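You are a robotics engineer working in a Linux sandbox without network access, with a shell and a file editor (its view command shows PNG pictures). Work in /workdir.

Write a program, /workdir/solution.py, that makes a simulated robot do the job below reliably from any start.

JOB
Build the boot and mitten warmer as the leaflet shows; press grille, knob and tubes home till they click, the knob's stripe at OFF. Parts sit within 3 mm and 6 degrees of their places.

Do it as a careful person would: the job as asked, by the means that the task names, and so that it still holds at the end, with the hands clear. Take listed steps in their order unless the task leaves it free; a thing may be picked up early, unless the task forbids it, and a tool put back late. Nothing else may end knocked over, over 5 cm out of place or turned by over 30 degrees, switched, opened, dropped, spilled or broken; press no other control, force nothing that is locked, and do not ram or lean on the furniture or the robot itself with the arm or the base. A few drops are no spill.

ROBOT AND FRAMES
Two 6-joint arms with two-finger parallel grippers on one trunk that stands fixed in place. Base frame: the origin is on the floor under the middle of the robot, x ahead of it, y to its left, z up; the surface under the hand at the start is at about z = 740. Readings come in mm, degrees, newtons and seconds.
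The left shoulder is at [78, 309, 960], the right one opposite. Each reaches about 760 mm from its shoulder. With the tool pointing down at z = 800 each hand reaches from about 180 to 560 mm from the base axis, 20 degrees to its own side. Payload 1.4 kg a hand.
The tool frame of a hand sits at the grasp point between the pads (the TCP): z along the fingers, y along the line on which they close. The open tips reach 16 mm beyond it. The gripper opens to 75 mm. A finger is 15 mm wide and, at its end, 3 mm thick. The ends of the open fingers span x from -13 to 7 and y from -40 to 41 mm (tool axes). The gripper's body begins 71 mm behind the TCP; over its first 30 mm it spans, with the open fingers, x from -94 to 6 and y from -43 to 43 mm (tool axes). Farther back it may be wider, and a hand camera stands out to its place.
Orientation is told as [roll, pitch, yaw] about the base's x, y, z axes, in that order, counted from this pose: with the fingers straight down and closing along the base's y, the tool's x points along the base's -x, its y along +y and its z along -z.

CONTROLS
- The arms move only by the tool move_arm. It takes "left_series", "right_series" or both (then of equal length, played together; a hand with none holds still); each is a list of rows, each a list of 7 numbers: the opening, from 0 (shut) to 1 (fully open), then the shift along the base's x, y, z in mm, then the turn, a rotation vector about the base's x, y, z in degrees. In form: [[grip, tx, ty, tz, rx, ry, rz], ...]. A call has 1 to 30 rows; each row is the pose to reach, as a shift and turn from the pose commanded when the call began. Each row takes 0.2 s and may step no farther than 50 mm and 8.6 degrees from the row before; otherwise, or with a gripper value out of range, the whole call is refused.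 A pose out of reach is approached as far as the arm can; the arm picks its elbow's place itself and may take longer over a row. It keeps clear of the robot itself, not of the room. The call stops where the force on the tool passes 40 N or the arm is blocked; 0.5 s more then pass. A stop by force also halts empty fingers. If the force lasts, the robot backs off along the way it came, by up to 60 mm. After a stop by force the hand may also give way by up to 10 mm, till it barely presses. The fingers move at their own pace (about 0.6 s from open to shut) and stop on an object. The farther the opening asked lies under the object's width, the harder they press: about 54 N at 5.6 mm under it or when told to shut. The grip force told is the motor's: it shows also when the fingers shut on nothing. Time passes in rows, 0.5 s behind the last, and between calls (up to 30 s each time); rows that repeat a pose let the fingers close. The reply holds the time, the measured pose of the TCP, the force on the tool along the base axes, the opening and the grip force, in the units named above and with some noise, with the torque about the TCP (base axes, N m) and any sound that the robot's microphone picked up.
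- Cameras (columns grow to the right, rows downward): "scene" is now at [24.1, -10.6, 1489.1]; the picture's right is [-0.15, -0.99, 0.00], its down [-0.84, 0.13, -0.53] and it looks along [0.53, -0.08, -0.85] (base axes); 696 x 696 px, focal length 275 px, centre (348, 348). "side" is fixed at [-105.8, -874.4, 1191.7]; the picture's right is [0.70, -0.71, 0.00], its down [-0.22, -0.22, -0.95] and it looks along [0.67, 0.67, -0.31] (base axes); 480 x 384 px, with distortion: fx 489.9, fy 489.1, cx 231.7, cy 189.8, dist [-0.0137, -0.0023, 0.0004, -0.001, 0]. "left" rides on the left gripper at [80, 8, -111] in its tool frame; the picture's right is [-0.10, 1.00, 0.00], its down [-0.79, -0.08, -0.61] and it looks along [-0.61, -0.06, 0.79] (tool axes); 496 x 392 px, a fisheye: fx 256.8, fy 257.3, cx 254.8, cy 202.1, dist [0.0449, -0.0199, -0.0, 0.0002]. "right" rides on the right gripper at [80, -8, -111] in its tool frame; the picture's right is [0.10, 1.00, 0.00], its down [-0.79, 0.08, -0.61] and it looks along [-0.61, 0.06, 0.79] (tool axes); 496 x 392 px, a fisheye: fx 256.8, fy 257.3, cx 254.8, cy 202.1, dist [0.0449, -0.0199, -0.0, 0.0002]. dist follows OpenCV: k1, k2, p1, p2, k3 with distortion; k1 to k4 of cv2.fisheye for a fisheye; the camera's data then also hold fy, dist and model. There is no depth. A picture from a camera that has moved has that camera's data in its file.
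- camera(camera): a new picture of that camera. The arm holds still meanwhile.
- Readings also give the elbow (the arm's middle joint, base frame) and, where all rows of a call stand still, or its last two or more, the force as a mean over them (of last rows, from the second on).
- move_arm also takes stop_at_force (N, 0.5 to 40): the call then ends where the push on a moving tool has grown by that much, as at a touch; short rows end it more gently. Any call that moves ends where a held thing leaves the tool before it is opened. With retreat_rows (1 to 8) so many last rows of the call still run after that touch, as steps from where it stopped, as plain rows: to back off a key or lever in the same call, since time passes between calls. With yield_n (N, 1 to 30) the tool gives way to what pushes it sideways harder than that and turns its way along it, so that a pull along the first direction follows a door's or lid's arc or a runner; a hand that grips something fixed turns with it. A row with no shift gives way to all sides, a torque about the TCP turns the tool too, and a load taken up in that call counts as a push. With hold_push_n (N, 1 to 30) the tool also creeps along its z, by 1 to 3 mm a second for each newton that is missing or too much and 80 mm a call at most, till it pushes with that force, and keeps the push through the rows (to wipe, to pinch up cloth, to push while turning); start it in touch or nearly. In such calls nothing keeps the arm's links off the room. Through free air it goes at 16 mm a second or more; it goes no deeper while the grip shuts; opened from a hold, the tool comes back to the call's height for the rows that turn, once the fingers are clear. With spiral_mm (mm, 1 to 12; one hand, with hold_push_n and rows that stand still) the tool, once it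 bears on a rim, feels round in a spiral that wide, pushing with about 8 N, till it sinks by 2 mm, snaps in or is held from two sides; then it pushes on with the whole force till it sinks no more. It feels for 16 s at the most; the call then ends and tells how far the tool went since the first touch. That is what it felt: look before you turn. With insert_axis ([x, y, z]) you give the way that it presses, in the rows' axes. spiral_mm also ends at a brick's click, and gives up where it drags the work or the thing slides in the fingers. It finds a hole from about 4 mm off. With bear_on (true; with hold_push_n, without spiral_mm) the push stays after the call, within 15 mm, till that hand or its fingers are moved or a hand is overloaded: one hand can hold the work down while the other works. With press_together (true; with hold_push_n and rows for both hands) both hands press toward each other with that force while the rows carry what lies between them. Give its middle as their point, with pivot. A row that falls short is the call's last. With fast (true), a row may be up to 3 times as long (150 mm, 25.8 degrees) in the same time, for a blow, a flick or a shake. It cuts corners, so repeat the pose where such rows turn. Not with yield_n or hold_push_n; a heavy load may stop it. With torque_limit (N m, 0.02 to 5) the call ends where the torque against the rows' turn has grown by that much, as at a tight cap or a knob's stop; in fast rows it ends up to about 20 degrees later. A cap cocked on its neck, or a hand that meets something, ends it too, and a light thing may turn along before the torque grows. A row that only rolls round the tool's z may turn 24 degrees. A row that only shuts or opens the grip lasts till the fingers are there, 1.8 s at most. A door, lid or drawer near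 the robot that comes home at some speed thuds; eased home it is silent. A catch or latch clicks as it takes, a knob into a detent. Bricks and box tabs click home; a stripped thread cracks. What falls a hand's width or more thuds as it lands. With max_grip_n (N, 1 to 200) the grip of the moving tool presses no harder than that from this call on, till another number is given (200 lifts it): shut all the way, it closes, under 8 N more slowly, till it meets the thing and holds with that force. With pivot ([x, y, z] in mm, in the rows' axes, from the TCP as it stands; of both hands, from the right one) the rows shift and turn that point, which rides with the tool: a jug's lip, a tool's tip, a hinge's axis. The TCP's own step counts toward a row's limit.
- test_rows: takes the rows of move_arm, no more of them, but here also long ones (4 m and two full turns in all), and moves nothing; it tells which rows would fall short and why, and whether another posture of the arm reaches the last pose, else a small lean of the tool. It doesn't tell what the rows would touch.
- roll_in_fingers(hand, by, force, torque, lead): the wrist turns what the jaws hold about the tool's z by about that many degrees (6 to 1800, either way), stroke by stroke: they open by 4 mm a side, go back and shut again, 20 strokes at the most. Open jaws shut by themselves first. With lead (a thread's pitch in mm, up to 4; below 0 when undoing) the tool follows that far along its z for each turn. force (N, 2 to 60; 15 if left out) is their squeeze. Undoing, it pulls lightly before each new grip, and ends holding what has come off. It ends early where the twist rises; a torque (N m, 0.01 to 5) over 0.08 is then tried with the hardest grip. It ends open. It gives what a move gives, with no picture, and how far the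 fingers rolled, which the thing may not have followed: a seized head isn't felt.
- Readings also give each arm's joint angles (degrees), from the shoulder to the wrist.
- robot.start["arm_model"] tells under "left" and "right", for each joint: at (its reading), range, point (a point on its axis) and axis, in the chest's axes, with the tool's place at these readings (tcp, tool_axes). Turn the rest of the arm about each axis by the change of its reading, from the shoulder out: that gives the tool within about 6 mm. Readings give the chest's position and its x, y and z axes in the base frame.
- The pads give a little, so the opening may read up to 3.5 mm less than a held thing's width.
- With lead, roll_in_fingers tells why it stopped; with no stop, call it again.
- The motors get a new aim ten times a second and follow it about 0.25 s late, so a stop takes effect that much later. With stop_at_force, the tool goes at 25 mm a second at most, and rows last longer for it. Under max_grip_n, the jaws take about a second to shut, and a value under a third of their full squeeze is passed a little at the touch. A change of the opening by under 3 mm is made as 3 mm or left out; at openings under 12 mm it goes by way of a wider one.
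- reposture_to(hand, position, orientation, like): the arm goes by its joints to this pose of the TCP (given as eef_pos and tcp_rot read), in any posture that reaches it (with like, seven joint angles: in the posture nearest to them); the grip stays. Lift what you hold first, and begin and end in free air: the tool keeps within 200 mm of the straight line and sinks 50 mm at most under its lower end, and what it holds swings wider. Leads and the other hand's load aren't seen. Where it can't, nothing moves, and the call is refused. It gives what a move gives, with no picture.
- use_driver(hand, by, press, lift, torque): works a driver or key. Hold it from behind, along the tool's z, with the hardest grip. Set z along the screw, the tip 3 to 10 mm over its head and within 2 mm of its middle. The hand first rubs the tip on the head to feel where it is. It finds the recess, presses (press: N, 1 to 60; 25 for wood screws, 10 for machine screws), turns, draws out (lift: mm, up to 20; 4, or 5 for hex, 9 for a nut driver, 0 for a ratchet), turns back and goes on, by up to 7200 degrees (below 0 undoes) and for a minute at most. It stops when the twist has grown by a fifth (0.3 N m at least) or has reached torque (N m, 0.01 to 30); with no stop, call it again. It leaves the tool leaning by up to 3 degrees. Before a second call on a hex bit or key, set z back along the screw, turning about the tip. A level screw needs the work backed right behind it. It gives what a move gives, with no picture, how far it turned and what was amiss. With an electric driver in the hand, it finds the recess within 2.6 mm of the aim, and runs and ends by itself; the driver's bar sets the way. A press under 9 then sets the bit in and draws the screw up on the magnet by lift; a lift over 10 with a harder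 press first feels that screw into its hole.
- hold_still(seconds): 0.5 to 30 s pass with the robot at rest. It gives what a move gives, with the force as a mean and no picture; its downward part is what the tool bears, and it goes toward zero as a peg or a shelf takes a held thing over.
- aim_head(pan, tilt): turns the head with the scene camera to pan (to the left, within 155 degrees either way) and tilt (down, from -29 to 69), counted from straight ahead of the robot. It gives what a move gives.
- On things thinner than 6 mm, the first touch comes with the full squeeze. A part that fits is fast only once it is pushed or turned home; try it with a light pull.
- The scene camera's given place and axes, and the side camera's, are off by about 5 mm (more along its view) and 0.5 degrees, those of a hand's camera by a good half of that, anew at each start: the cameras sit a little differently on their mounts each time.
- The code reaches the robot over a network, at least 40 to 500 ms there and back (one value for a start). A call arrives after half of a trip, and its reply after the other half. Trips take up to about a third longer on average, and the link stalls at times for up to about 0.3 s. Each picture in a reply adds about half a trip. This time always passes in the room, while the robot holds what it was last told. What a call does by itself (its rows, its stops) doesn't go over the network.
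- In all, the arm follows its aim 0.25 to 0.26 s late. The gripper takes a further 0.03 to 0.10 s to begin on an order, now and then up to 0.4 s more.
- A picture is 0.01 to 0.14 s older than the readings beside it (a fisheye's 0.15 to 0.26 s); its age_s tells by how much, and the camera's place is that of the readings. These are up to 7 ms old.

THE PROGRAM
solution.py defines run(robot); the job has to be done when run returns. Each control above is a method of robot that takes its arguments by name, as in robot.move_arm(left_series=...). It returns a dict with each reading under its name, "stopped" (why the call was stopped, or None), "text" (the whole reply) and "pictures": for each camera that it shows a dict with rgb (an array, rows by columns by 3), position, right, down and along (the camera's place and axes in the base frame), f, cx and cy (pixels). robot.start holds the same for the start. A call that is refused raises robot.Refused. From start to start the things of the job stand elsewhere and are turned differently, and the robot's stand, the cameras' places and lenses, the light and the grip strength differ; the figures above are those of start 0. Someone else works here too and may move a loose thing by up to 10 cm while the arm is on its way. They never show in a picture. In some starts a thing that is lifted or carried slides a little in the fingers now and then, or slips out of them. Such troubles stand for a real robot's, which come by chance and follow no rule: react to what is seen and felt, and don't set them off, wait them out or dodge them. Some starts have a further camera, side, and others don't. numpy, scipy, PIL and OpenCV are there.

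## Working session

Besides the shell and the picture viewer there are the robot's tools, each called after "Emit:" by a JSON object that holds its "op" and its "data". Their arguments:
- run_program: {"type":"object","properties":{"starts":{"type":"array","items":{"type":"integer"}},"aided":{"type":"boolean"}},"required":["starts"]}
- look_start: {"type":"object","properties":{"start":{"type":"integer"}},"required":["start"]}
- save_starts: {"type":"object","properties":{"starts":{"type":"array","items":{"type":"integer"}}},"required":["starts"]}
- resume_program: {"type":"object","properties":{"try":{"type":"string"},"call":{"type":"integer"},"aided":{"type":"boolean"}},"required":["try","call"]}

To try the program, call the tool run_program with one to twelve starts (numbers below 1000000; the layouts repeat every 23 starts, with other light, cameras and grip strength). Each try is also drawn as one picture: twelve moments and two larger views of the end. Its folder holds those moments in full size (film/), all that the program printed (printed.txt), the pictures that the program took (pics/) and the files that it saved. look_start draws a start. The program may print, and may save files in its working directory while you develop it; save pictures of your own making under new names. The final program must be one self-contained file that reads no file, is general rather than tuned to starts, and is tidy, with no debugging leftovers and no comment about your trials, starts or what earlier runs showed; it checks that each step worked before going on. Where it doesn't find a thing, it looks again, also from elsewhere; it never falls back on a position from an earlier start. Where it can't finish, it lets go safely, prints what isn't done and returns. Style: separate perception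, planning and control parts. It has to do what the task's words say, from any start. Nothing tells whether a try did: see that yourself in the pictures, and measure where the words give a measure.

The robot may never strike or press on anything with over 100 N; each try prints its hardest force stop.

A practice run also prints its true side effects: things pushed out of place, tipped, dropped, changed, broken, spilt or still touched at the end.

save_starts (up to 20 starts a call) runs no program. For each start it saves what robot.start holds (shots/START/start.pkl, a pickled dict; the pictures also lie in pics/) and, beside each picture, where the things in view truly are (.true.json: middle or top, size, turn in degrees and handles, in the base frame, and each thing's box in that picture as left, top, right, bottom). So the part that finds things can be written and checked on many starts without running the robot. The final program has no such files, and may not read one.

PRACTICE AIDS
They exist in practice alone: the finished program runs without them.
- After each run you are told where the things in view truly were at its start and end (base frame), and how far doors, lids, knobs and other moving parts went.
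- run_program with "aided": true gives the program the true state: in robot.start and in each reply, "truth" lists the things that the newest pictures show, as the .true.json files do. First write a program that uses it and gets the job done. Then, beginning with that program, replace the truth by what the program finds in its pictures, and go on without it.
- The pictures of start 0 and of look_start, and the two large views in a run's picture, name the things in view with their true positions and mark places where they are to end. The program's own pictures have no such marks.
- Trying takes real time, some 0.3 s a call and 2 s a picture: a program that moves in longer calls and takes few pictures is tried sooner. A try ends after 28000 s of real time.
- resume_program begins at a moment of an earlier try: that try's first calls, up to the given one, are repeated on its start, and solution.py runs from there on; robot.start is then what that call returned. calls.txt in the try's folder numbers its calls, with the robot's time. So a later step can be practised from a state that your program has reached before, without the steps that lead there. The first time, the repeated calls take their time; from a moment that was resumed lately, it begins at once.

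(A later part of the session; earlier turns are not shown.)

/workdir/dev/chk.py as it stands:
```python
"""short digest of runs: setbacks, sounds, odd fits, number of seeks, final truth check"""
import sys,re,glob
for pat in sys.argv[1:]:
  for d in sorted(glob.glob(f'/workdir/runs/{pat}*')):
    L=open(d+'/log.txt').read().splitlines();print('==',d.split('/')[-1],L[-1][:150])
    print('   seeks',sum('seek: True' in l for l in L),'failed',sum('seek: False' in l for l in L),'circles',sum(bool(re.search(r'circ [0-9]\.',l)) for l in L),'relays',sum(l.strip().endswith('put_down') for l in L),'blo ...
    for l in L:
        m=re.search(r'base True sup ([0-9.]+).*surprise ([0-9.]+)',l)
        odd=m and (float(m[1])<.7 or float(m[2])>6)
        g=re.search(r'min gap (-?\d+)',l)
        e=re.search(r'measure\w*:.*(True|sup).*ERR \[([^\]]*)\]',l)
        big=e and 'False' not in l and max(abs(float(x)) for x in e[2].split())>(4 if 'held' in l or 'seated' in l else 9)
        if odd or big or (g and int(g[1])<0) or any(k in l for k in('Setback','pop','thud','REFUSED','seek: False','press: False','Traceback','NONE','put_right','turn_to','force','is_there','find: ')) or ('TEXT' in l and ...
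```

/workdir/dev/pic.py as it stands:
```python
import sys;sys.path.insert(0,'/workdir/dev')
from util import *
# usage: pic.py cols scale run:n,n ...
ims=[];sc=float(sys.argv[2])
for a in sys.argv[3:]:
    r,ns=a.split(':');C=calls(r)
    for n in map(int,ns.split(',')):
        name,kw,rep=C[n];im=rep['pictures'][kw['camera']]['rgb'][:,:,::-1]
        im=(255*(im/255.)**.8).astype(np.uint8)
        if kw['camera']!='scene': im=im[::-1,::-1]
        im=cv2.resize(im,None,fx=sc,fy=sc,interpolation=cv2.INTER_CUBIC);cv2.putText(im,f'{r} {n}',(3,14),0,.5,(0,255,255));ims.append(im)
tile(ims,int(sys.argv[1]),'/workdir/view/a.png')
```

```bash
cd /workdir/dev; cat ed.py; cat dry.py | head -60; sed -n 1,200p harness.py
```

```text
def sub(f,a,b,n=1):
    f=f if '/' in f else [x for x in __import__('glob').glob('/workdir/src/*.py') if x.split('/')[-1].startswith(f)][0]
    s=open(f).read();assert s.count(a)>=1,(f,a);assert n==0 or s.count(a)==n,(f,a,s.count(a));open(f,'w').write(s.replace(a,b))
def cut(f,a,b,new):
    """replace from the start of a up to (not including) b"""
    f=f if '/' in f else [x for x in __import__('glob').glob('/workdir/src/*.py') if x.split('/')[-1].startswith(f)][0]
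    s=open(f).read();assert s.count(a)==1,(f,a,s.count(a));i=s.index(a);j=s.index(b,i+len(a)) if b else len(s);open(f,'w').write(s[:i]+new+s[j:])
"""planning-only dry run on recombined layouts: python dry.py first last"""
from util import *
import core,traceback
LAY=[truth(i) for i in range(23)]
def stand(L):
    r=[t for t in L if t['name']=='nozzle rack'][0]['centre']
    return np.array([round(r[0]/50)*50,round((r[1]+20)/50)*50+300,0.])
GOOD=[L for L in LAY if any(t['name']=='tube board' for t in L) and sum('air tube' in t['name'] for t in L)==4]
def gap(s,T,placed):
    if isinstance(s,Kind): c,r=s.balls()
    else: c,r=np.stack(grid(np.linspace(-1,1,21)*s.half[0],np.linspace(-1,1,11)*s.half[1],-5),-1),0
    return clearance(apply(T,c),r,[x for s2,T2 in placed for x in s2.solids(T2)],99.) if placed else 99
def layout(seed):
    R=np.random.default_rng(seed)
    st=np.array([R.choice([450,500,550,600],p=[.15,.3,.4,.15]),R.choice([-100,-50,0,50,100]),0.])
    leaf=shift(st+[R.uniform(230,310),R.uniform(-130,130),0])@LEAFLET.stances()[R.integers(10,21)]
    for _ in range(200):
        B=GOOD[R.integers(len(GOOD))];D=shift(st-stand(B)+np.r_[R.uniform(-20,20,2),0])
        placed=[(LEAFLET,leaf)]+[(s,D@T) for s,T in (tshape(t) for t in B if t['name'] in SH) if s in TUBES or s is TUBE_BOARD]
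        placed.append((NOZZLE_RACK,shift(st+[0,-320,NOZZLE_RACK.top])@turn(2,-np.pi/2)))
        T=shift(st+[-30+np.clip(R.normal(0,45),-110,95),R.uniform(-45,45),795])@turn(2,R.uniform(0,2*np.pi) if R.random()<.6 else -np.pi/2)
        if gap(BASE,T,placed)>6: break
    placed.append((BASE,T))
    for s in (IMPELLER,GRILLE,KNOB,CARTRIDGE,CARTRIDGE,MITTEN,MITTEN,BOOT,BOOT):
        while 1:
            L=LAY[R.integers(23)];c=[t for t in L if SH.get(t['name']) is s]
            if not c: continue
            p=np.array(c[R.integers(len(c))]['centre'])+st-stand(L)+R.normal(0,18,3)
            T=shift(p[0],p[1],0)@s.standing()@turn(2,R.uniform(0,7))
            if gap(s,T,placed)>12 and p[0]>st[0]-215 and abs(p[1]-st[1])<570: break
        placed.append((s,T))
    return st,placed
class Robot:
    class Refused(Exception): pass
    start=None
class V: shows_base=True
class Eyes:
    def __init__(s,b): s.b=b
    def look(s,n): return V
    def study(s,v,p): return True
    def find_table(s,v): pass
    def take_stock(s,v,f=0): pass
    def follow_moves(s,v): pass
    def measure(s,v,p): return True
    def measure_held(s,*a): return None
    def measure_seated(s,v,p):
        if p.shape is KNOB: p.pose=s.b.world.goal(p.seat)
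        return True
def read(s,r): s.q=PARKED.copy();s.width=75.
def send(s,postures,opening=None):
    P=np.array(postures);Q=np.clip(drawn_in(P,JOINT_LOW[2]),JOINT_LOW,JOINT_HIGH)
    d=np.abs(difference(forward(s.side,P),forward(s.side,Q))[:,:3]).max()
    if d>3: NOTE.append(f'clipped {d:.0f}')
    s.q=s.command=Q[-1]
    if opening is not None: s.opening=opening;s.width=opening if opening else TARGET[0].shape.width
Arm.read,Arm.send=read,send;Arm.settle=lambda s:None;Arm.resync=lambda s:None
Arm.pushing=lambda s,f,p:np.zeros(6)
TARGET=[None];NOTE=[];_grip=Builder.grip
def grip(s,arm,part,sure=True): TARGET[0]=part;_grip(s,arm,part,sure)
Builder.grip=grip


# ---------------- development harness ----------------
import pickle,time,sys,traceback,os,io
np.set_printoptions(precision=1,suppress=True,linewidth=220)
RESUME=None;STOP_AFTER=None;OVERLAYS=True
class Spy:
    def __init__(s,robot):
        s.robot=robot;s.start=robot.start;s.Refused=robot.Refused;s.n=0;s.f=open('calls.pkl','wb');pickle.dump(('start',{},robot.start),s.f);s.clock=robot.start['clock'];s.truth={};s.t0=time.time();s.rows=0;s.pics=0
        s.note(robot.start)
    def note(s,r):
        if r.get('truth'): s.seen=r['truth'] if isinstance(r['truth'],list) else r['truth'].get('things',[])
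        else: s.seen=[]
        for t in s.seen:
            if t['name']=='blower base': s.truth['base']=t
    def __getattr__(s,name):
        def call(**kw):
            if name=='camera': flush()
            try: r=getattr(s.robot,name)(**kw)
            except s.Refused as e:
                s.n+=1;pickle.dump((name,kw,str(e)),s.f);log('REFUSED',name,e);raise
            s.n+=1;pickle.dump((name,kw,r),s.f);s.f.flush()
            if 'clock' in r: s.clock=r['clock']
            if name=='camera': s.note(r);s.pics+=1;s.picn=s.n
            if r.get('stopped') or r.get('heard'): log('TEXT',name,r.get('stopped'),r.get('heard'))
            return r
        return call
SPY=None;B=None;DEPTH=[0]
LOGF=open('log.txt','w');_print=print
def log(*a): _print(f"[{SPY.n:3d} {SPY.clock:5.0f}]"+' '*DEPTH[0],*a,flush=True,file=LOGF)
def print(*a,**k):
    log(*a);_print(f"[{SPY.n} {SPY.clock:.0f}s]",*a,flush=True)
    e=sys.exc_info()[1]
    if e is not None and not isinstance(e,(Setback,Blocked)): log(traceback.format_exc());_print('TRACEBACK in log')
FITS=[]
def note_fit(view,shape,start,f):
    FITS.append((view,shape,start,f,view.pose.copy()))
def _wrap_fit(name,single):
    inner=globals()[name]
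    def w(views,shape,start,*a,**k):
        FD[0]+=1
        try: f=inner(views,shape,start,*a,**k)
        finally: FD[0]-=1
        if FD[0]==0: note_fit(views if single else views[-1],shape,start,f)
        return f
    globals()[name]=w
FD=[0]
for _n,_s in (('fit_pose',0),('fit_widely',0),('fit_near_or_far',1)): _wrap_fit(_n,_s)
def nm(shape): return getattr(shape,'name',None) or {id(BASE):'base',id(LEAFLET):'leaflet',id(TUBE_BOARD):'board',id(NOZZLE_RACK):'rack'}.get(id(shape),'fingers')
def flush():
    if FITS and OVERLAYS:
        v=FITS[-1][0]
        im=cv2.resize((255*(np.clip(v.rgb,0,255)/255.)**.75).astype(np.uint8)[:,:,::-1],None,fx=2,fy=2,interpolation=cv2.INTER_CUBIC);keep=v.pose
        for vv,shape,st,f,pose in FITS:
            if vv is not v: continue
            v.pose=pose
            for T,col in ((st,(0,0,255)),(f.pose,(0,255,0))):
                for u in v.pixels(shape.contours(T,v.eye)[0]):
                    if abs(u).max()<3000: cv2.circle(im,tuple(int(x) for x in np.round((u+.5)*2-.5)),0,col,-1)
        v.pose=keep
        cv2.imwrite(f'v{SPY.picn:03d}.jpg',im if v.fisheye is None else im[::-1,::-1],[1,88])
    FITS.clear()
def fits(shape):
    l=[(st,f) for v,s,st,f,p in FITS if s is shape]
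    if not l: return ''
    st,f=l[-1];d=difference(st,f.pose)
    return f"sup {f.support:.2f} vis {f.visible:.2f} moved {np.linalg.norm(d[:3]):.1f}mm {np.linalg.norm(d[3:])/DEG:.1f}d"
def show(T): return 'None' if T is None else f"{origin(T)} lean {lean_of(T)/DEG:.0f}"
TN={'impeller':'fan impeller','grille':'fan grille','knob':'timer knob','cartridge':'charcoal cartridge','short tube':'short air tube','long tube':'long air tube','mitten nozzle':'mitten nozzle','boot nozzle':'boot nozzle'}
def vs_truth(shape,pose):
    tb=SPY.truth.get('base');c=[t for t in SPY.seen if t['name']==TN.get(getattr(shape,'name',''))]
    if not tb or not c or pose is None or B.world.base.pose is None: return ''
    T=shift(*tb['centre'][:2],795)@turn(2,tb['yaw']*DEG);dyaw=wrap(heading_of(T)-heading_of(B.world.base.pose))
    P=T@inverse(B.world.base.pose)@pose
    t=min(c,key=lambda t:np.linalg.norm(origin(P)-t['centre']))
    out=f"ERR {origin(P)-t['centre']} tilt est {min(lean_of(P),np.pi-lean_of(P))/DEG:.0f} true {t['tilt']}"
    if shape is KNOB: out+=f" yaw err {wrap(heading_of(P)-(t['yaw']+90)*DEG)/DEG:.1f}"
    return out
def trace(cls,name,before=None,after=None):
    inner=getattr(cls,name)
    def w(self,*a,**k):
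        t=time.process_time()
        if before: log(name,before(self,*a,**k));DEPTH[0]+=1
        try: r=inner(self,*a,**k)
        finally:
            if before: DEPTH[0]-=1
        if after:
            x=after(self,r,*a,**k);t=time.process_time()-t
            if x is not None: log(name+':',x,f'cpu {t:.0f}s' if t>3 else '')
        return r
    setattr(cls,name,w)
def smove(m):
    if m is None: return 'None'
    a,b=m.start@m.grasp,m.goal@m.grasp
    return f"{m.part.shape.name} {m.side} cost {m.cost:.1f} sure {m.sure} from {origin(m.start).round()} lean {180-lean_of(a)/DEG:.0f} roll {np.degrees(np.arcsin(a[2,1])):.0f} to {m.seat.spot if m.seat else origin(m.goal).round()} lean {180-lean_of(b)/DEG:.0f} hold {origin(m.grasp@shift(PINCH))[2]:.0f} open {m.opening:.0f}"
def sgrasp(g):
    if g is None: return 'None'
    p=inverse(g);return f"at {origin(p)} ax {np.degrees(np.arctan2(p[0,2],-p[2,2])):.1f} {np.degrees(np.arcsin(p[1,2])):.1f}"
trace(Builder,'calibrate',lambda s,arm:arm.side)
trace(Builder,'survey',lambda s,*a,**k:'',lambda s,r,*a,**k:'lost: '+str([nm(t.shape) for t in s.world.parts+s.world.fixtures if t.pose is None]))
trace(Builder,'supply',lambda s,seats:f"======== {seats[0].kind.name} (real {time.time()-SPY.t0:.0f}s, {SPY.pics} pics)")
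trace(Builder,'find_foot',lambda s,*a:'',lambda s,r,arm,t,v:f'odds {t.foot_odds:.1f} axis {t.pose[:3,2].round(1)}')
trace(Thing,'weigh_ends',None,lambda s,r,e:f'{e:.1f}')
for _n in ('put_right','inspect','clear_hands','put_down','look_among','fit','turn_to_off'): trace(Builder,_n,lambda s,*a,**k:'')
trace(Builder,'grip',None,lambda s,r,arm,part,*a:f"width {arm.width} {sgrasp(s.hold.grasp)}")
trace(Builder,'let_go',None,lambda s,r,*a:'')
trace(GraspPlanner,'next_move',None,lambda s,r,*a:smove(r))
def sstroke(s): return 'None' if s is None else f"from {origin(s[0])} by {(origin(s[1])-origin(s[0]))} lean {180-lean_of(s[0])/DEG:.0f}"
trace(GraspPlanner,'drawing_stroke',None,lambda s,r,*a:sstroke(r))
trace(GraspPlanner,'righting_move',None,lambda s,r,*a:smove(r))
trace(PathPlanner,'route',None,lambda s,r,side,*a:'NONE' if r is None else (f"{side} {len(r[0])} min gap {r[1].min():.0f}" if r[1].min()<3 or len(r[0])>100 else None))
SUR=[0]
trace(Calibration,'surprise',None,lambda s,r,*a:SUR.__setitem__(0,r))
trace(Perception,'look',None,lambda s,v,name:f"{name} base {v.shows_base} {fits(BASE)}"+(f" surprise {SUR[0]:.1f}" if v.shows_base else ''))
trace(Perception,'measure',None,lambda s,r,v,t:f"{nm(t.shape)} {r} {fits(t.shape)} {show(t.pose)} {vs_truth(t.shape,t.pose)}")
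trace(Perception,'find',None,lambda s,r,v,t,*a:f"{nm(t.shape)} {show(t.pose) if r else False} {vs_truth(t.shape,t.pose)}" if v.fisheye is not None or SPY.pics>1 else None)
trace(Perception,'is_there',None,lambda s,r,v,t:f'{nm(t.shape)} False {show(t.pose)} {vs_truth(t.shape,t.pose)}' if r is False else None)
trace(Perception,'measure_held',None,lambda s,r,v,p,tool,g:f"{fits(p.shape)} {sgrasp(r)} {vs_truth(p.shape,tool@inverse(g[-1] if r is None else r))}")
trace(Perception,'measure_seated',None,lambda s,r,v,p:f"{nm(p.shape)} {r} {fits(p.shape)} lean {lean_of(p.pose)/DEG:.1f} {vs_truth(p.shape,p.pose)}")
trace(Insertion,'steer',None,lambda s,r,aside,stages,**o:f"aim {np.array(aside[:2],float)} F {max(x[1] for x in stages):.1f} h {stages[-1][0]:.1f} circ {o.get('circling',0)} -> {s.offset()} w {s.arm.width}")
trace(Insertion,'seek',None,lambda s,r,*a:r)
trace(Insertion,'mount',None,lambda s,r,*a:f'seek: {r}')
trace(Builder,'press_home',None,lambda s,r,*a:'press: '+str(s.hold.part.clicked))
trace(Perception,'find_stuck',None,lambda s,r,v,p,*a:f'{r} {fits(p.shape)} {vs_truth(p.shape,p.pose)}')
trace(Insertion,'resists_pull',None,lambda s,r,*a:r)
def named(): return {k:v for k,v in globals().items() if isinstance(v,Shape) or (isinstance(v,type) and v.__module__==Shape.__module__)}
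def save(b):
    ids={id(v):k for k,v in named().items()};ids[id(SPY)]='SPY';ids[id(b.grasp_planner.grasps)]='grasps'
    with open(f'state{SPY.n}.pkl','wb') as f:
        p=pickle.Pickler(f);p.persistent_id=lambda o:ids.get(id(o));p.dump(b.__dict__)
def load(b,file):
    objs=dict(named(),SPY=SPY,grasps=b.grasp_planner.grasps)
    class U(pickle.Unpickler):
        def persistent_load(s,k): return objs[k]
    d=U(open(file,'rb')).load()
    def fill(new,fresh):
        for k,v in fresh.__dict__.items(): new.__dict__.setdefault(k,v)
    for k in ('eyes','grasp_planner','path_planner','world','calibration'): fill(d[k],getattr(b,k))
    for s in MIRROR: fill(d['arms'][s],b.arms[s])
    b.__dict__.update(d)
    for a in b.arms.values():
        if isinstance(a.sounds,str): a.sounds=[]
class Enough(BaseException): pass
_next=Builder.next_task
def next_task(self):
    save(self)
    if STOP_AFTER and STOP_AFTER(self): raise Enough
    return _next(self)
Builder.next_task=next_task
def run(robot):
    global SPY,B
    SPY=Spy(robot);SPY.picn=0;B=Builder(SPY)
    if RESUME:
        load(B,RESUME);SPY.n=int(RESUME.split('state')[-1][:-4])
    try: B.build()
    except Enough: pass
    except Exception: print(traceback.format_exc())
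    flush();B.finish();print('UNDONE',B.undone(),f"real {time.time()-SPY.t0:.0f}s cpu {time.process_time():.0f}s pics {SPY.pics}")
```

```bash
cd /workdir/dev; python chk.py 045 | cut -c1-220 | head -120
```

```text
== 045_start401 [431   901] UNDONE [] real 1403s cpu 49s pics 100
   seeks 13 failed 1 circles 9 relays 1 blocked 0
   [187   385]  is_there: long tube False [421.9 557.3 755.8] lean 90 ERR [ 2.5  1.1 -0.2] tilt est 90 true 90 
   [187   385]  find: long tube [371.9 507.3 757.8] lean 90 ERR [-47.6 -48.8   1.8] tilt est 90 true 90 
   [197   413]   seek: False 
   [210   440]   is_there: long tube False [371.9 507.3 757.8] lean 90 ERR [-48.7 -48.    1.8] tilt est 90 true 90 
   [210   440]   find: long tube [426.  548.8 758. ] lean 90 ERR [ 5.3 -6.6  2. ] tilt est 90 true 90 
== 045_start413 [465   996] UNDONE [] real 1563s cpu 59s pics 113
   seeks 13 failed 0 circles 2 relays 2 blocked 0
   [ 30    65]  measure_held: sup 0.96 vis 0.76 moved 1.0mm 0.8d at [ 1.   0.2 18. ] ax 1.0 0.2 ERR [-4.1  0.7  2.7] tilt est 0 true 0 
   [151   320]  measure_held: sup 1.00 vis 0.56 moved 0.8mm 0.7d at [-2.9  0.3 23.4] ax 10.5 -0.3 ERR [ 4.8 -1.1 -0.8] tilt est 2 true 1 
   [151   320]  is_there: rack False [ 454.  -270.9  758. ] lean 0  
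   [151   320]  find: rack False  
   [206   437]  is_there: short tube False [562.2 278.3 757.7] lean 90 ERR [ 1.8  2.  -5.3] tilt est 90 true 81 
   [206   437]  find: short tube False  
   [235   497]  measure_held: sup 0.77 vis 0.60 moved 1.4mm 0.2d at [-0.1  0.4  9.7] ax 29.9 -0.0 ERR [-4.3  1.9  0.6] tilt est 80 true 80 
   [261   558]  measure_held: sup 0.94 vis 0.48 moved 0.7mm 0.5d at [-6.1 -0.1 -2. ] ax -29.7 0.0 ERR [ 6.7 -2.7  2.6] tilt est 1 true 1 
   [286   609]  measure_held: sup 0.99 vis 0.50 moved 1.3mm 0.3d at [-7.9 -0.1  0.1] ax -40.1 -0.3 ERR [ 4.5 -1.4  1.6] tilt est 1 true 1 
   [314   670]  measure_held: sup 0.48 vis 0.63 moved 16.4mm 2.0d at [-30.4  -0.7  22.4] ax -94.3 -0.2 ERR [-12.4   4.4  26.3] tilt est 88 true 90 
   [314   670] Setback: the long tube slipped out of the fingers.
   [317   675]   find: long tube [538.7 487.7 757.7] lean 90 ERR [11.6 -9.7  1.7] tilt est 90 true 90 
   [365   774]  measure_held: sup 0.88 vis 0.56 moved 0.9mm 0.6d at [-0.1  0.5  9.3] ax 29.2 -0.2 ERR [-4.3  1.5  0.7] tilt est 83 true 83 
== 045_start414 [467   945] UNDONE [] real 1516s cpu 70s pics 110
   seeks 13 failed 1 circles 8 relays 2 blocked 0
   [327   658]   seek: False 
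   [356   727]  TEXT move_arm stopped in row 6 (left hand): the held thing left the tool; the commanded pose is now the measured one None
   [357   728] Setback: stopped in row 6 (left hand): the held thing left the tool; the commanded pose is now the measured one.
   [360   732]   find: long tube [624.8 287.8 757.8] lean 91 ERR [10.   4.4 -5.2] tilt est 89 true 84 
== 045_start415 [462   952] UNDONE [] real 1467s cpu 76s pics 112
   seeks 13 failed 0 circles 5 relays 3 blocked 0
   [ 57   112]  measure_held: sup 0.87 vis 0.69 moved 0.8mm 0.2d at [-1.4  0.1 15.7] ax 0.1 -0.0 ERR [4.2 1.9 0.6] tilt est 0 true 0 
   [182   365]  measure_held: sup 0.96 vis 0.66 moved 3.1mm 1.3d at [-33.5  -0.2  25.6] ax -112.9 0.4 ERR [ 6.   0.4 -1. ] tilt est 89 true 90 
   [241   502]   measure_held: sup 0.86 vis 0.73 moved 1.1mm 0.9d at [ 0.8 -0.  14.4] ax 89.2 0.3 ERR [ 5.4  2.4 -0.9] tilt est 90 true 91 
   [260   538]  measure_held: sup 0.91 vis 0.69 moved 1.5mm 0.7d at [-9.5  0.1 17.6] ax 42.6 0.3 ERR [5.4 1.  1.2] tilt est 90 true 89 
== 045_start416 [473   912] UNDONE [] real 1429s cpu 55s pics 114
   seeks 13 failed 0 circles 4 relays 2 blocked 0
   [ 49    99]  is_there: short tube False [474.9 405.7 758. ] lean 88 ERR [  5.8   3.4 -10. ] tilt est 88 true 90 
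   [ 49    99]  find: short tube [504.9 487.7 757.8] lean 90 ERR [ 36.2  85.3 -10.2] tilt est 90 true 90 
   [ 63   124]   is_there: short tube False [504.9 487.7 757.8] lean 90 ERR [ 37.7  84.6 -10.2] tilt est 90 true 90 
   [ 63   124]   find: short tube [475.1 405.8 758. ] lean 88 ERR [  7.4   2.9 -10. ] tilt est 88 true 90 
   [ 75   147]  is_there: short tube False [398.  248.8 755.7] lean 90 ERR [-8.7 -4.6 -0.3] tilt est 90 true 90 
   [ 75   147]  find: short tube False  
   [120   233] put_right 
   [137   262]  turn_to_off 
   [230   444]  measure: long tube True sup 0.77 vis 0.59 moved 5.7mm 2.0d [573.5 380.2 762.9] lean 91 ERR [-14.6   3.9   0.9] tilt est 89 true 85 
   [233   450]   measure: long tube True sup 0.57 vis 0.70 moved 5.5mm 1.7d [576.  378.3 764.1] lean 88 ERR [-12.1   2.    2.1] tilt est 88 true 85 
== 045_start417 [481  1102] UNDONE [] real 1626s cpu 73s pics 116
   seeks 13 failed 0 circles 4 relays 3 blocked 0
   [ 33    78]  measure_held: sup 0.95 vis 0.75 moved 0.9mm 0.2d at [-0.4 -0.  18.5] ax -0.1 0.1 ERR [1.3 4.2 3.3] tilt est 1 true 1 
   [ 98   222] Setback: the knob is not as expected.
   [100   226]   is_there: knob False [ 321.4 -351.1  749.5] lean 0 ERR [53.6 39.7  0.5] tilt est 0 true 0 yaw err 7.2 
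   [100   226]   find: knob [ 265.2 -391.7  749.5] lean 0 ERR [-2.8 -0.6  0.5] tilt est 0 true 0 yaw err -3.7 
   [103   231]  route: right 76 min gap -3 
   [143   320]   measure_held: sup 1.00 vis 0.33 moved 0.6mm 0.4d at [-2.2  0.  24.8] ax 5.4 -0.1 ERR [-1.4  0.4 -4.4] tilt est 1 true 1 
   [336   770]  measure_held: sup 0.86 vis 0.74 moved 3.5mm 1.1d at [-15.1  -0.   19.9] ax -136.9 -0.1 ERR [ 5.5 -0.9  1.7] tilt est 89 true 90 
== 045_start418 [502   978] UNDONE [] real 1570s cpu 85s pics 120
   seeks 13 failed 1 circles 5 relays 4 blocked 0
   [232   451]  measure_held: sup 0.73 vis 0.68 moved 1.2mm 0.3d at [-14.4   0.5  28.3] ax 36.3 0.1 ERR [0.9 5.2 1.2] tilt est 89 true 90 
   [384   755]   seek: False 
   [426   838]  look: right base True sup 0.80 vis 0.15 moved 4.3mm 1.9d surprise 7.5 
   [435   853]  measure_held: sup 0.86 vis 0.81 moved 1.2mm 0.5d at [-0.2 -0.   8.1] ax 54.5 -0.1 ERR [4.2 4.  1.5] tilt est 89 true 89 
== 045_start419 [436   863] UNDONE [] real 1376s cpu 56s pics 105
   seeks 13 failed 0 circles 3 relays 2 blocked 0
   [156   295]   measure_held: sup 0.81 vis 0.48 moved 2.1mm 0.3d at [10.3  0.2 19.6] ax -44.8 -0.1 ERR [ 0.9  4.6 -0.9] tilt est 0 true 1 
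== 045_start420 [518  1085] UNDONE [] real 1692s cpu 77s pics 121
   seeks 13 failed 4 circles 14 relays 4 blocked 0
   [151   298]  measure_held: sup 0.99 vis 0.68 moved 0.9mm 1.1d at [ 6.5  0.2 23.3] ax -24.0 0.1 ERR [ 4.4 -1.  -3.6] tilt est 1 true 1 
   [171   346]  measure: long tube True sup 0.66 vis 0.39 moved 16.4mm 6.5d [557.9 357.2 753.1] lean 84 ERR [ -0.3   3.3 -14.9] tilt est 84 true 90 
   [240   497]   seek: False 
   [381   796]   seek: False 
   [389   816]   seek: False 
   [442   928]  is_there: board False [584.4 287.5 752. ] lean 0  
   [442   928]  find: board [618.8 189.6 751.2] lean 0  
   [451   954]   seek: False 
   [467   985]  is_there: rack False [ 502.2 -422.2  758. ] lean 0  
   [467   985]  find: rack [ 501.6 -422.7  757.9] lean 0  
== 045_start421 [463  1021] UNDONE [] real 1601s cpu 70s pics 107
   seeks 13 failed 2 circles 14 relays 2 blocked 0
   [128   277]  measure_held: sup 0.99 vis 0.68 moved 1.6mm 1.2d at [ 5.5 -0.3 23.8] ax -23.8 0.1 ERR [ 5.3 -2.5 -2.1] tilt est 1 true 1 
   [158   344]  measure_held: sup 1.00 vis 0.62 moved 4.6mm 0.4d at [ 5.3  0.2 18.7] ax -39.3 -0.0 ERR [ 4.3  3.1 -1.6] tilt est 0 true 1 
   [162   354]   measure_held: sup 0.98 vis 0.49 moved 0.6mm 0.3d at [ 5.6  0.1 19.5] ax -38.2 -0.1 ERR [-1.7  4.9 -1.7] tilt est 1 true 1 
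   [253   556]   seek: False 
   [365   809]   seek: False 
== 045_start423 [634  1324] UNDONE ['boot nozzle'] real 1982s cpu 194s pics 161
   seeks 12 failed 2 circles 11 relays 2 blocked 0
   [195   373]   seek: False 
   [392   758]   seek: False 
   [441   848] Setback: the fingers did not close on the boot nozzle.
   [445   854]   is_there: boot nozzle False [ 789.5 -382.3  773.6] lean 0 ERR [39.8 -6.8 10.6] tilt est 0 true 90 
   [445   854]   find: boot nozzle [ 749.5 -375.5  763. ] lean 89 ERR [-0.2  0.3 -0. ] tilt est 89 true 90 
   [452   871]  measure: boot nozzle True sup 0.91 vis 1.00 moved 4.1mm 1.9d [ 734.4 -373.4  762.8] lean 95 ERR [-15.2   2.4  -0.2] tilt est 85 true 90 
   [452   871] Setback: the boot nozzle lies otherwise than planned.
   [462   894]  measure: boot nozzle True sup 0.87 vis 1.00 moved 4.4mm 2.5d [ 734.6 -372.8  762.7] lean 95 ERR [-14.9   3.   -0.3] tilt est 85 true 90 
   [462   894] Setback: the boot nozzle lies otherwise than planned.
   [472   917]  measure: boot nozzle True sup 0.93 vis 1.00 moved 4.4mm 2.0d [ 734.1 -373.1  763. ] lean 96 ERR [-15.4   2.6   0. ] tilt est 84 true 90 
   [472   917] Setback: the boot nozzle lies otherwise than planned.
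   [482   940]  measure: boot nozzle True sup 0.95 vis 1.00 moved 4.4mm 2.9d [ 734.4 -373.5  762.5] lean 95 ERR [-15.    2.1  -0.5] tilt est 85 true 90 
   [482   940] Setback: the boot nozzle lies otherwise than planned.
   [492   963]  measure: boot nozzle True sup 0.88 vis 1.00 moved 4.0mm 3.7d [ 734.5 -372.9  762.6] lean 95 ERR [-15.    2.7  -0.4] tilt est 85 true 90 
   [492   963] Setback: the boot nozzle lies otherwise than planned.
   [502   986]  measure: boot nozzle True sup 0.95 vis 1.00 moved 4.6mm 1.8d [ 734.  -373.2  763. ] lean 96 ERR [-15.5   2.3  -0. ] tilt est 84 true 90 
   [502   986] Setback: the boot nozzle lies otherwise than planned.
   [512  1010]  measure: boot nozzle True sup 0.88 vis 1.00 moved 3.8mm 2.9d [ 734.6 -372.7  762.6] lean 94 ERR [-14.8   2.7  -0.4] tilt est 86 true 90 
   [512  1010] Setback: the boot nozzle lies otherwise than planned.
   [522  1035]  measure: boot nozzle True sup 0.89 vis 1.00 moved 5.4mm 2.2d [ 734.7 -373.5  763. ] lean 95 ERR [-14.6   1.9   0. ] tilt est 85 true 90 
   [522  1035] Setback: the boot nozzle lies otherwise than planned.
   [532  1060]  measure: boot nozzle True sup 0.89 vis 1.00 moved 4.9mm 3.1d [ 734.4 -372.9  763.2] lean 97 ERR [-14.9   2.5   0.2] tilt est 83 true 90 
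   [532  1060] Setback: the boot nozzle lies otherwise than planned.
   [542  1085]  measure: boot nozzle True sup 0.94 vis 1.00 moved 3.7mm 4.0d [ 733.1 -372.8  762.9] lean 99 ERR [-16.3   2.6  -0.1] tilt est 81 true 90 
   [542  1085] Setback: the boot nozzle lies otherwise than planned.
   [552  1109]  measure: boot nozzle True sup 0.91 vis 1.00 moved 4.2mm 3.2d [ 734.4 -372.9  762.7] lean 95 ERR [-15.    2.4  -0.3] tilt est 85 true 90 
   [552  1109] Setback: the boot nozzle lies otherwise than planned.
   [562  1136]  measure: boot nozzle True sup 0.89 vis 1.00 moved 3.7mm 3.4d [ 733.3 -372.6  763.2] lean 98 ERR [-16.    2.7   0.2] tilt est 82 true 90 
   [562  1136] Setback: the boot nozzle lies otherwise than planned.
   [572  1162]  measure: boot nozzle True sup 0.94 vis 1.00 moved 3.8mm 2.5d [ 734.1 -372.6  762.8] lean 95 ERR [-15.2   2.6  -0.2] tilt est 85 true 90 
   [572  1162] Setback: the boot nozzle lies otherwise than planned.
   [582  1187]  measure: boot nozzle True sup 0.95 vis 1.00 moved 4.4mm 2.4d [ 734.5 -372.7  762.8] lean 94 ERR [-14.8   2.6  -0.2] tilt est 86 true 90 
   [582  1187] Setback: the boot nozzle lies otherwise than planned.
   [592  1213]  measure: boot nozzle True sup 0.89 vis 1.00 moved 4.2mm 0.5d [ 733.9 -372.5  763.4] lean 96 ERR [-15.4   2.7   0.4] tilt est 84 true 90 
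   [592  1213] Setback: the boot nozzle lies otherwise than planned.
```

```bash
cd /workdir/dev; for x in "401 183 189" "413 149 152" "413 204 207" "416 47 50" "416 73 76" "420 440 443" "420 465 468"; do set -- $x; echo "== $1"; awk -v a=$2 -v b=$3 '{n=substr($0,2,4)+0; if(n>=a&&n<=b)print}' ../runs/045_start$1/log.txt | cut -c1-200; done; python pic.py 3 1.0 045_start401:187 045_start413:151,206 045_start416:49,75 045_start420:442
```

```text
== 401
[184   382]  grip: width 30.7 at [-18.   0.  24.] ax 48.1 0.0 
[187   385]  look: left base False  
[187   385]  measure_held: sup 0.89 vis 0.68 moved 0.9mm 0.6d at [-18.8   0.1  24.4] ax 48.7 0.1 ERR [-0.5  0.7  0.8] tilt est 80 true 100 
[187   385]  is_there: long tube False [421.9 557.3 755.8] lean 90 ERR [ 2.5  1.1 -0.2] tilt est 90 true 90 
[187   385]  find: long tube [371.9 507.3 757.8] lean 90 ERR [-47.6 -48.8   1.8] tilt est 90 true 90 
[187   385]  fit 
== 413
[151   320]  look: right base False  
[151   320]  measure_held: sup 1.00 vis 0.56 moved 0.8mm 0.7d at [-2.9  0.3 23.4] ax 10.5 -0.3 ERR [ 4.8 -1.1 -0.8] tilt est 2 true 1 
[151   320]  is_there: rack False [ 454.  -270.9  758. ] lean 0  
[151   320]  find: rack False  
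[151   320]  fit 
== 413
[206   437]  look: left base False  
[206   437]  measure_held: sup 0.88 vis 0.74 moved 0.7mm 0.8d at [-0.6  0.4  9.2] ax 42.7 0.1 ERR [-2.9  1.8  1.1] tilt est 90 true 90 
[206   437]  is_there: short tube False [562.2 278.3 757.7] lean 90 ERR [ 1.8  2.  -5.3] tilt est 90 true 81 
[206   437]  find: short tube False  
[206   437]  fit 
== 416
[ 49    99]  look: right base False  
[ 49    99]  measure_held: sup 0.74 vis 0.72 moved 0.5mm 2.3d at [ 8.  -0.2 15.6] ax -42.1 0.4 ERR [-1.2 -1.7  0.3] tilt est 2 true 1 
[ 49    99]  is_there: short tube False [474.9 405.7 758. ] lean 88 ERR [  5.8   3.4 -10. ] tilt est 88 true 90 
[ 49    99]  find: short tube [504.9 487.7 757.8] lean 90 ERR [ 36.2  85.3 -10.2] tilt est 90 true 90 
[ 49    99]  fit 
== 416
[ 75   147]  look: right base False  
[ 75   147]  measure_held: sup 0.93 vis 0.75 moved 0.4mm 0.6d at [ 5.9  0.1 13. ] ax -52.6 -0.5 ERR [ 1.  -0.9 -0.7] tilt est 1 true 1 
[ 75   147]  is_there: short tube False [398.  248.8 755.7] lean 90 ERR [-8.7 -4.6 -0.3] tilt est 90 true 90 
[ 75   147]  find: short tube False  
[ 75   147]  fit 
== 420
[442   928]  look: right base False  
[442   928]  measure_held: sup 0.93 vis 0.74 moved 1.2mm 0.4d at [-20.7  -0.1  32.9] ax 42.3 0.1 ERR [ 0.6 -1.5  0.2] tilt est 89 true 89 
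[442   928]  is_there: board False [584.4 287.5 752. ] lean 0  
[442   928]  find: board [618.8 189.6 751.2] lean 0  
[442   928]  fit 
[442   928]   route: right 113 min gap 15 
== 420
[467   985]  look: right base False  
[467   985]  is_there: rack False [ 502.2 -422.2  758. ] lean 0  
[467   985]  find: rack [ 501.6 -422.7  757.9] lean 0  
[467   985]  measure: boot nozzle True sup 0.94 vis 1.00 moved 2.2mm 0.2d [ 393.1 -458.   776.5] lean 0 ERR [-2.1 -0.3  2.5] tilt est 0 true 0 
[467   985]  measure: rack True sup 0.98 vis 0.68 moved 0.0mm 0.0d [ 501.5 -422.7  758. ] lean 0  
[467   985]  next_move: boot nozzle right cost 2.2 sure True from [ 393. -458.  777.] lean 20 roll -0 to (111.0, 38.0) lean 20 hold -0 open 57 
```

```bash
cd /workdir; cat src/e_vision.py
```

```text
# ======================================================================================
# Perception: what one picture shows
# ======================================================================================

EDGE_BIAS = 0.4         # pixels by which blur may seem to grow or shrink a whole outline
TABLE_RGB = np.array([125.0, 97.0, 71.0])
COLOURS = {     # ranges of log lightness, log red/green and log blue/green, balanced on the table
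    "white": [((5.0, 9), (-0.13, 0.12), (-0.13, 0.18))],
    "grey": [((4.47, 5.4), (-0.12, 0.11), (-0.12, 0.18))],
    "dark": [((0, 4.5), (-0.25, 0.12), (-0.15, 0.18)), ((0, 3.85), (-1, 0.3), (-1, 0.2)),
             ((0, 4.9), (-2, -0.1), (-2, -0.12))],
    "teal": [((0, 4.7), (-0.35, -0.045), (-0.2, 0.1))],
    "blue": [((0, 9), (-3, -0.22), (0.16, 3))],
    "red": [((0, 9), (0.45, 4), (-0.5, 0.2))],
    "orange": [((0, 9), (0.36, 0.9), (-4, -0.55))],
    "yellow": [((0, 9), (0.0, 0.34), (-4, -0.62))],
    "pine": [((4.72, 9), (0.1, 0.32), (-0.6, -0.3))],
    "table": [((4.1, 5.0), (0.13, 0.34), (-0.4, -0.15))],
}
BLURS = (0.25, 0.08, 0.08)      # over how much of each of the three a match fades out
COLOURS["drab"] = COLOURS["grey"] + COLOURS["dark"] + COLOURS["teal"]
SHADES = {"grey": "drab", "dark": "drab", "teal": "drab"}       # what their edges may look like


class View:
    """A picture with the pose of its camera; `hidden` marks where it shows nothing of use."""

    def __init__(self, picture, pose):
        self.pose = pose
        self.rgb = cv2.GaussianBlur(np.float32(picture["rgb"]), (0, 0), 0.6)
        self.focal = np.array([picture["f"], picture.get("fy", picture["f"])], float)
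        self.centre = np.array([picture["cx"], picture["cy"]], float)
        self.fisheye = picture["dist"] if picture.get("model") == "fisheye" else None
        self.hidden = np.ones(self.rgb.shape[:2], np.float32)
        self.hidden[3:-3, 3:-3] = 0
        if self.fisheye is not None:
            rows, columns = np.indices(self.hidden.shape)
            self.hidden[np.hypot(columns - self.centre[0], rows - self.centre[1]) > 268] = 1
        if self.fisheye is None:
            self.centre -= 0.5
        self.tones, self.warmth, self.likenesses = None, None, {}
        self.rims = np.zeros_like(self.hidden)          # marks the edges of the base's top
        self.shows_base = False

    @property
    def eye(self):
        return origin(self.pose)

    def pixels(self, points):
        local = (points - self.eye) @ self.pose[:3, :3]
        if self.fisheye is None:
            return self.centre + self.focal * local[..., :2] / np.maximum(local[..., 2:], 1)
        off_axis = np.hypot(local[..., 0], local[..., 1]) + 1e-9
        angle = np.minimum(np.arctan2(off_axis, local[..., 2]), 1.5)
        bent = angle * np.polyval([*self.fisheye[::-1], 1], angle ** 2)
        return self.centre + self.focal * local[..., :2] * (bent / off_axis)[..., None]

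    def sample(self, image, pixels):
        flat = np.float32(np.clip(pixels, -9, 2000)).reshape(-1, 2)
        padded = np.resize(flat, (len(flat) // 1000 + 1, 1000, 2))
        values = cv2.remap(image, padded, None, cv2.INTER_LINEAR, borderMode=cv2.BORDER_REPLICATE)
        return values.reshape(-1, *image.shape[2:])[:len(flat)].reshape(
            pixels.shape[:-1] + image.shape[2:])

    def pixel_size(self, point):
        """How many mm a pixel spans at a point."""
        return np.linalg.norm(point - self.eye) / self.focal[0]

    def cover(self, image, points, grown=2):
        """Marks the hull of some points in an image; with a growth under 0, clears it."""
        hull = cv2.convexHull(np.int32(np.round(np.clip(self.pixels(points), -3000, 3000))))
        cv2.fillConvexPoly(image, hull, int(grown >= 0))
        cv2.polylines(image, [hull], True, 1, 2 * abs(grown) + 1)

    def mark_rims(self, points, directions):
        ends = self.pixels(points[:, None] + directions[:, None] * [[-2.5], [2.5]])
        cv2.polylines(self.rims, list(np.int32(np.round(ends))), False, 1, 3)

    def hide_balls(self, centres, radii):
        ahead = (centres - self.eye) @ self.pose[:3, 2]
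        for pixel, depth, radius in zip(self.pixels(centres), ahead, radii):
            if depth > radius:
                size = int(self.focal[0] * radius / depth) + 2
                cv2.circle(self.hidden, tuple(int(v) for v in pixel), size, 1, -1)

    def table_colour(self, solids):
        """The colour of the bare table, or None if too little of it is in view."""
        points = np.stack(grid(np.arange(300, 720, 12), np.arange(-480, 480, 12), TABLE_HEIGHT), -1)
        colours = self.sample(self.rgb, self.pixels(points[self.sees(points, solids, 10)]))
        red, green, blue = colours.T
        colours = colours[(red > 1.1 * green) & (green > 1.1 * blue)]
        return np.median(colours, 0) if len(colours) > 150 else None

    def balance(self, table_colour):
        balanced = self.rgb * np.float32(TABLE_RGB / table_colour)
        self.warmth = balanced[..., 0] - balanced[..., 2]
        logs = np.log(balanced + 12)
        self.tones = (logs.mean(-1), logs[..., 0] - logs[..., 1], logs[..., 2] - logs[..., 1])

    def likeness(self, colour):
        """An image of how well, from 0 to 1, each pixel matches a colour."""
        if colour not in self.likenesses:
            matches = [np.min([np.minimum(tone - low, high - tone) / blur
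                               for tone, (low, high), blur in zip(self.tones, ranges, BLURS)], 0)
                       for ranges in COLOURS[colour]]
            self.likenesses[colour] = np.float32(np.clip(0.5 + np.max(matches, 0), 0, 1))
        return self.likenesses[colour]

    def trace(self, shape, pose, solids):
        """The points of a shape's contours that are in view, their pixels, their outward
        normals in the picture, and their share of all."""
        points, directions = shape.contours(pose, self.eye)
        seen = self.sees(points, solids) & (self.sample(self.rims, self.pixels(points)) < 0.5)
        points, pixels = points[seen], self.pixels(points[seen])
        normals = unit(self.pixels(points + 0.1 * directions[seen]) - pixels)[:, ::-1] * [-1, 1]
        return points, pixels, normals, seen.mean()

    def sees(self, points, solids=(), margin=2.0):
        seen = self.sample(self.hidden, self.pixels(points)) < 0.01
        for solid in solids:
            outside = solid.distance(points) > margin
            seen &= ~np.where(outside, solid.hides(self.eye, points, margin),
                              solid.hides(self.eye, points, -1.5))
        return seen


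def filled(corners):
    """Corner points together with points on all the lines between them."""
    corners = np.array(corners, float)
    return np.linspace(corners[:, None], corners[None, :], 6).reshape(-1, 3)


class Fingers:
    """The fingers at some opening, as the camera on their hand sees them."""

    BACK_EDGE = np.array([(-13, 0.0, 8), (-45, 1.75, -30)])         # y counts out from the pad
    OUTER_EDGE = np.array([(5.6, 3.3, 13), (5.9, 7.5, -11.7), (6.3, 19.7, -42)])
    CORNERS = [(6, 0.3, 15.5), (-7, 0, 15.5), (-13, 0, 8), (-50, 2, -36), (-94, 4, -58),
               (6, 4, -68), (6, 2.5, 15.5), (6, 22, -47), (6, 23, -68), (-94, 23, -68)]

    def __init__(self, opening):
        self.opening = opening

    def placed(self, points, sign):
        return (np.array(points, float) + [0, self.opening / 2, 0]) * [1, sign, 1]

    def contours(self, pose, eye):
        points, directions = [], []
        for sign, (edge, sense) in itertools.product((-1, 1), ((self.BACK_EDGE, 1),
                                                               (self.OUTER_EDGE, -1))):
            line = apply(pose, self.placed(edge, sign))
            for a, b in zip(line, line[1:]):
                points.append(np.linspace(a, b, 22)[1:-1])
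                directions.append(np.tile(sense * sign * unit(b - a), (20, 1)))
        return np.concatenate(points), np.concatenate(directions)

    def hide(self, view, tool):
        hulls = [self.placed(self.CORNERS, -1), self.placed(self.CORNERS, 1),
                 np.stack(grid([-94, 6], [-45, 45], [-78, -64]), -1),
                 np.stack(grid([-75, -8], [-36, 36], [-190, -78]), -1)]
        for hull in hulls:
            view.cover(view.hidden, apply(tool, filled(hull)))


def find_edges(view, pixels, normals, reach, inside):
    """The offsets along their normals of edges near some pixels, and which of them are clear.

    `inside` names the colour within the outline, or is the step in colour that leads into it.
    """
    steps = np.arange(-reach - 1.5, reach + 1.6, 0.5)
    probes = pixels[:, None] + steps[:, None] * normals[:, None]
    colours = view.sample(view.rgb, probes)
    slopes = colours[:, :-2] - colours[:, 2:]
    steps, probes = steps[1:-1], probes[:, 1:-1]
    appeal = np.exp(-0.5 * (steps / reach) ** 2)
    if isinstance(inside, str):
        slopes = np.linalg.norm(slopes, axis=-1)
        inner, outer = (view.sample(view.likeness(inside), probes + way * normals[:, None])
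                        for way in (-2, 2))
        appeal = appeal * (0.15 + inner) * (1.25 - outer) * (1 - view.sample(view.rims, probes))
    else:
        slopes = slopes @ unit(inside)
    peaks = np.zeros(slopes.shape, bool)
    peaks[:, 2:-2] = slopes[:, 2:-2] >= np.maximum(slopes[:, 1:-3], slopes[:, 3:-1])
    scores = slopes * appeal * (peaks & (slopes > 6))
    best = scores.argmax(1).clip(2)
    before, peak, after = (slopes[np.arange(len(best)), best + k] for k in (-2, 0, 2))
    summit = (before - after) / (2 * (before - 2 * peak + after) - 1e-6)
    offsets = steps[best] + summit.clip(-1, 1)
    free = view.sample(view.hidden, pixels + offsets[:, None] * normals) < 0.01
    return offsets, (scores.max(1, initial=0) > 0.5) & free


@dataclass
class Fit:
    pose: np.ndarray
    covariance: np.ndarray
    support: float          # the share of the visible outline that lies on an edge
    visible: float          # the share of the outline that is in view


def fit_pose(views, shape, start, prior, solids=(), reaches=(6, 4, 2, 2), contrast=None,
             expected=None):
    """Fits a shape's outline to the edges in some views.

    `prior` is the covariance of its pose about the expected one, by default about the start.
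    """
    pose, expected = start, start if expected is None else expected
    trust = np.diag(np.full(7, EDGE_BIAS ** -2))
    trust[:6, :6] = np.linalg.inv(prior + variances(1e-3, 1e-4))
    for reach in reaches:
        slopes, offsets, shown, visible = [], [], 0, 0
        for view in views:
            points, pixels, normals, share = view.trace(shape, pose, solids)
            shown, visible = shown + len(points), visible + share / len(views)
            offset, clear = find_edges(view, pixels, normals, reach,
                                       SHADES.get(shape.colour, shape.colour) if contrast is None
                                       else contrast)
            moved = view.pixels(points[:, None] + 0.1 * np.eye(3)) - pixels[:, None]
            slope = (moved * normals[:, None]).sum(-1) / 0.1
            turning = np.cross(points - origin(pose), slope)
            slopes.append(np.c_[slope, turning, np.ones(len(slope))][clear])
            offsets.append(offset[clear])
        slopes, offsets = np.concatenate(slopes), np.concatenate(offsets)
        step, pull = np.zeros(7), trust[:, :6] @ difference(pose, expected)
        for scale in reach * np.array([1, 0.5, 0.3, 0.2, 0.2]):
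            weights = 1 / (1 + ((offsets - slopes @ step) / scale) ** 2) / 0.7 ** 2
            information = slopes.T @ (weights[:, None] * slopes) + trust
            step = np.linalg.solve(information, slopes.T @ (weights * offsets) + pull)
        pose = displaced(pose, step[:6])
    support = (np.abs(offsets - slopes @ step) < 0.9).sum() / max(shown, 1)
    return Fit(pose, np.linalg.inv(information)[:6, :6], support, visible)


def edge_scores(view, shape, pose, changes, solids):
    """How well a shape's contours lie on edges after each of many small changes to its pose."""
    points, _, normals, _ = view.trace(shape, pose, solids)
    pixels = view.pixels(apply(displaced(pose, changes) @ inverse(pose), points[::2]))
    inner, outer = pixels - 1.7 * normals[::2], pixels + 1.7 * normals[::2]
    a, b = view.sample(view.rgb, inner), view.sample(view.rgb, outer)
    steps = np.minimum(np.linalg.norm(a - b, axis=-1) / (0.1 * (a + b).mean(-1) + 16), 1)
    like = view.likeness(SHADES.get(shape.colour, shape.colour))
    steps *= 0.7 + 0.3 * (view.sample(like, inner) - view.sample(like, outer))
    return (steps * (1 - view.sample(np.maximum(view.hidden, view.rims), pixels))).sum(1)


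def fit_widely(views, shape, start, prior, solids=()):
    """Like `fit_pose`, from the most promising of many poses that the prior allows."""
    random = np.random.default_rng(0)
    values, vectors = np.linalg.eigh(prior)
    scale = (vectors * np.sqrt(values.clip(0))).T
    draws, starts = np.zeros((1, 6)), [start]
    for scatter, count in ((1.2, 2400), (0.3, 1200), (0.1, 600)):
        draws = np.resize(draws, (count, 6)) + scatter * random.normal(size=(count, 6))
        scores = sum(edge_scores(view, shape, start, draws @ scale, solids) for view in views)
        draws = draws[np.argsort(-scores)[:count // 30]]
        starts += list(displaced(start, draws[:2] @ scale))
    fits = [fit_pose(views, shape, pose, prior, solids, (3, 2, 2), expected=start)
            for pose in starts]
    trust = np.linalg.inv(prior + variances(0.5, 0.5))

    def merit(fit):
        change = difference(start, fit.pose)
        return fit.support - 0.008 * change @ trust @ change

    return max(fits, key=merit)


def fit_near_or_far(view, shape, pose, near, far, solids=()):
    """Fits within a tight prior, unless a wide one allows a clearly better fit."""
    fit = fit_pose([view], shape, pose, near, solids, (5, 3, 2, 2))
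    if fit.support < 0.75:
        wide = fit_widely([view], shape, pose, far, solids)
        if wide.support > fit.support + 0.15:
            return wide
    return fit


def silhouette(pixels, size, blur):
    """An image of the hull of some pixels, blurred as the camera would."""
    fine = np.zeros(size[::-1] * 6, np.uint8)
    cv2.fillConvexPoly(fine, cv2.convexHull(np.int32(16 * (6 * pixels + 2.5))), 1, cv2.LINE_8, 4)
    image = cv2.resize(np.float32(fine), tuple(size), interpolation=cv2.INTER_AREA)
    return cv2.GaussianBlur(image, (0, 0), blur)


def measure_chamfer(view, end):
    """How chamfered a tube's end is, from -0.5 for square to 0.5 for a foot, and its variance.

    The tube, which is less warm in colour than the wood behind it, runs along the pose's z.
    """
    def filled_in(where):
        weights = np.float32(where & free)
        return (cv2.GaussianBlur(warmth * weights, (0, 0), 2.5)
                / (cv2.GaussianBlur(weights, (0, 0), 2.5) + 1e-6))

    hulls = [view.pixels(apply(end, turned_points(p))) for p in (Tube.SQUARE_END, Tube.FOOT)]
    corner = np.floor(hulls[0].min(0) - 12)
    size = (hulls[0].max(0) + 12 - corner).astype(int)
    pixels = corner + np.moveaxis(np.indices(size[::-1])[::-1], 0, -1)
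    warmth, free = view.sample(view.warmth, pixels), view.sample(view.hidden, pixels) < 0.01
    tip, back = view.pixels(apply(end, [0 * UP, 10 * UP]))
    trust = np.diag(np.array([2, 3, 3, 0.4, 0.4]) ** -2)
    for _ in range(4):
        square, foot = (silhouette(hull - corner, size, 1.6) for hull in hulls)
        behind = filled_in(square < 0.03)
        contrast = behind - filled_in(foot > 0.97)
        band = (square > 0.03) & (foot < 0.97) & free & (contrast > 8)
        band &= (pixels - back) @ (back - tip) < 0
        if band.sum() < 60:
            return 0.0, 9.0
        model, contrast = (square + foot) / 2, contrast[band]
        misses = (behind - warmth)[band] / contrast - model[band]
        down, right = np.gradient(model)
        slopes = np.stack([foot - square, -right, -down, np.hypot(right, down),
                           cv2.Laplacian(model, -1)], -1)[band]
        step, noise = np.zeros(5), 0.03 ** 2 + (2 / contrast) ** 2
        for _ in range(4):
            weights = 1 / (3 * noise + 1.5 * (misses - slopes @ step) ** 2)
            information = slopes.T @ (weights[:, None] * slopes) + trust
            step = np.linalg.solve(information, slopes.T @ (weights * misses))
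        hulls = [hull + step[1:3] for hull in hulls]
    return step[0], np.linalg.inv(information)[0, 0]


def foot_evidence(view, tube, pose):
    """The log odds, by one view, that a tube's foot is where its pose has it."""
    ends = pose @ turn(0, [0, np.pi]) @ shift(0, 0, -tube.length / 2)
    (foot, foot_variance), (top, top_variance) = (measure_chamfer(view, end) for end in ends)
    return 1.4 * np.clip(foot - top, -0.9, 0.9) / (0.05 + 3 * (foot_variance + top_variance))


def match(view, shape, stance, shifts, blocked, slack):
    """How well a shape's colour fills its outline and ends there, for several shifts of a pose.

    Returns scores, of which 1 is the best, and the shares of the outline that are in view.
    """
    points, directions = shape.outline(stance, view.eye, 40)
    band = slack + view.pixel_size(origin(stance))
    outwards = band * shape.outwards(points, directions, view.eye)
    probes = np.concatenate([points + outwards, points - outwards, shape.core(stance, points)])
    pixels = view.pixels(probes + shifts[:, None])
    like, free = view.sample(view.likeness(shape.colour), pixels), 1 - view.sample(blocked, pixels)
    n = len(points)
    outside = (like * free)[:, :n].sum(1) / (free[:, :n].sum(1) + 0.05 * n)
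    inside = (like * free)[:, n:].sum(1) / (free[:, n:].sum(1) + 0.05 * n)
    return inside - outside, np.minimum(free[:, :n].mean(1), free[:, n:].mean(1))


def search(view, shape, stances, spots, blocked, step):
    """The best score and pose of a shape at spots a step apart, in stances given at the origin."""
    seeds = view.pixels(spots[:, None] + origin(stances[0]) + shape.seeds)
    coloured = view.sample(view.likeness(shape.colour) * (1 - blocked), seeds)
    spots = spots[coloured.mean(1) > 0.3]
    cells = np.unique(np.round(spots / 120), axis=0, return_inverse=True)[1].ravel()
    best = (0.0, None)
    for cell, stance in itertools.product(np.unique(cells), stances):
        here = spots[cells == cell]
        middle = here.mean(0)
        scores, shown = match(view, shape, shift(middle) @ stance, here - middle, blocked, step / 2)
        scores = scores * np.clip(shown / 0.6, 0, 1)
        if scores.max() > best[0]:
            best = (scores.max(), shift(here[scores.argmax()]) @ stance)
    return best
```

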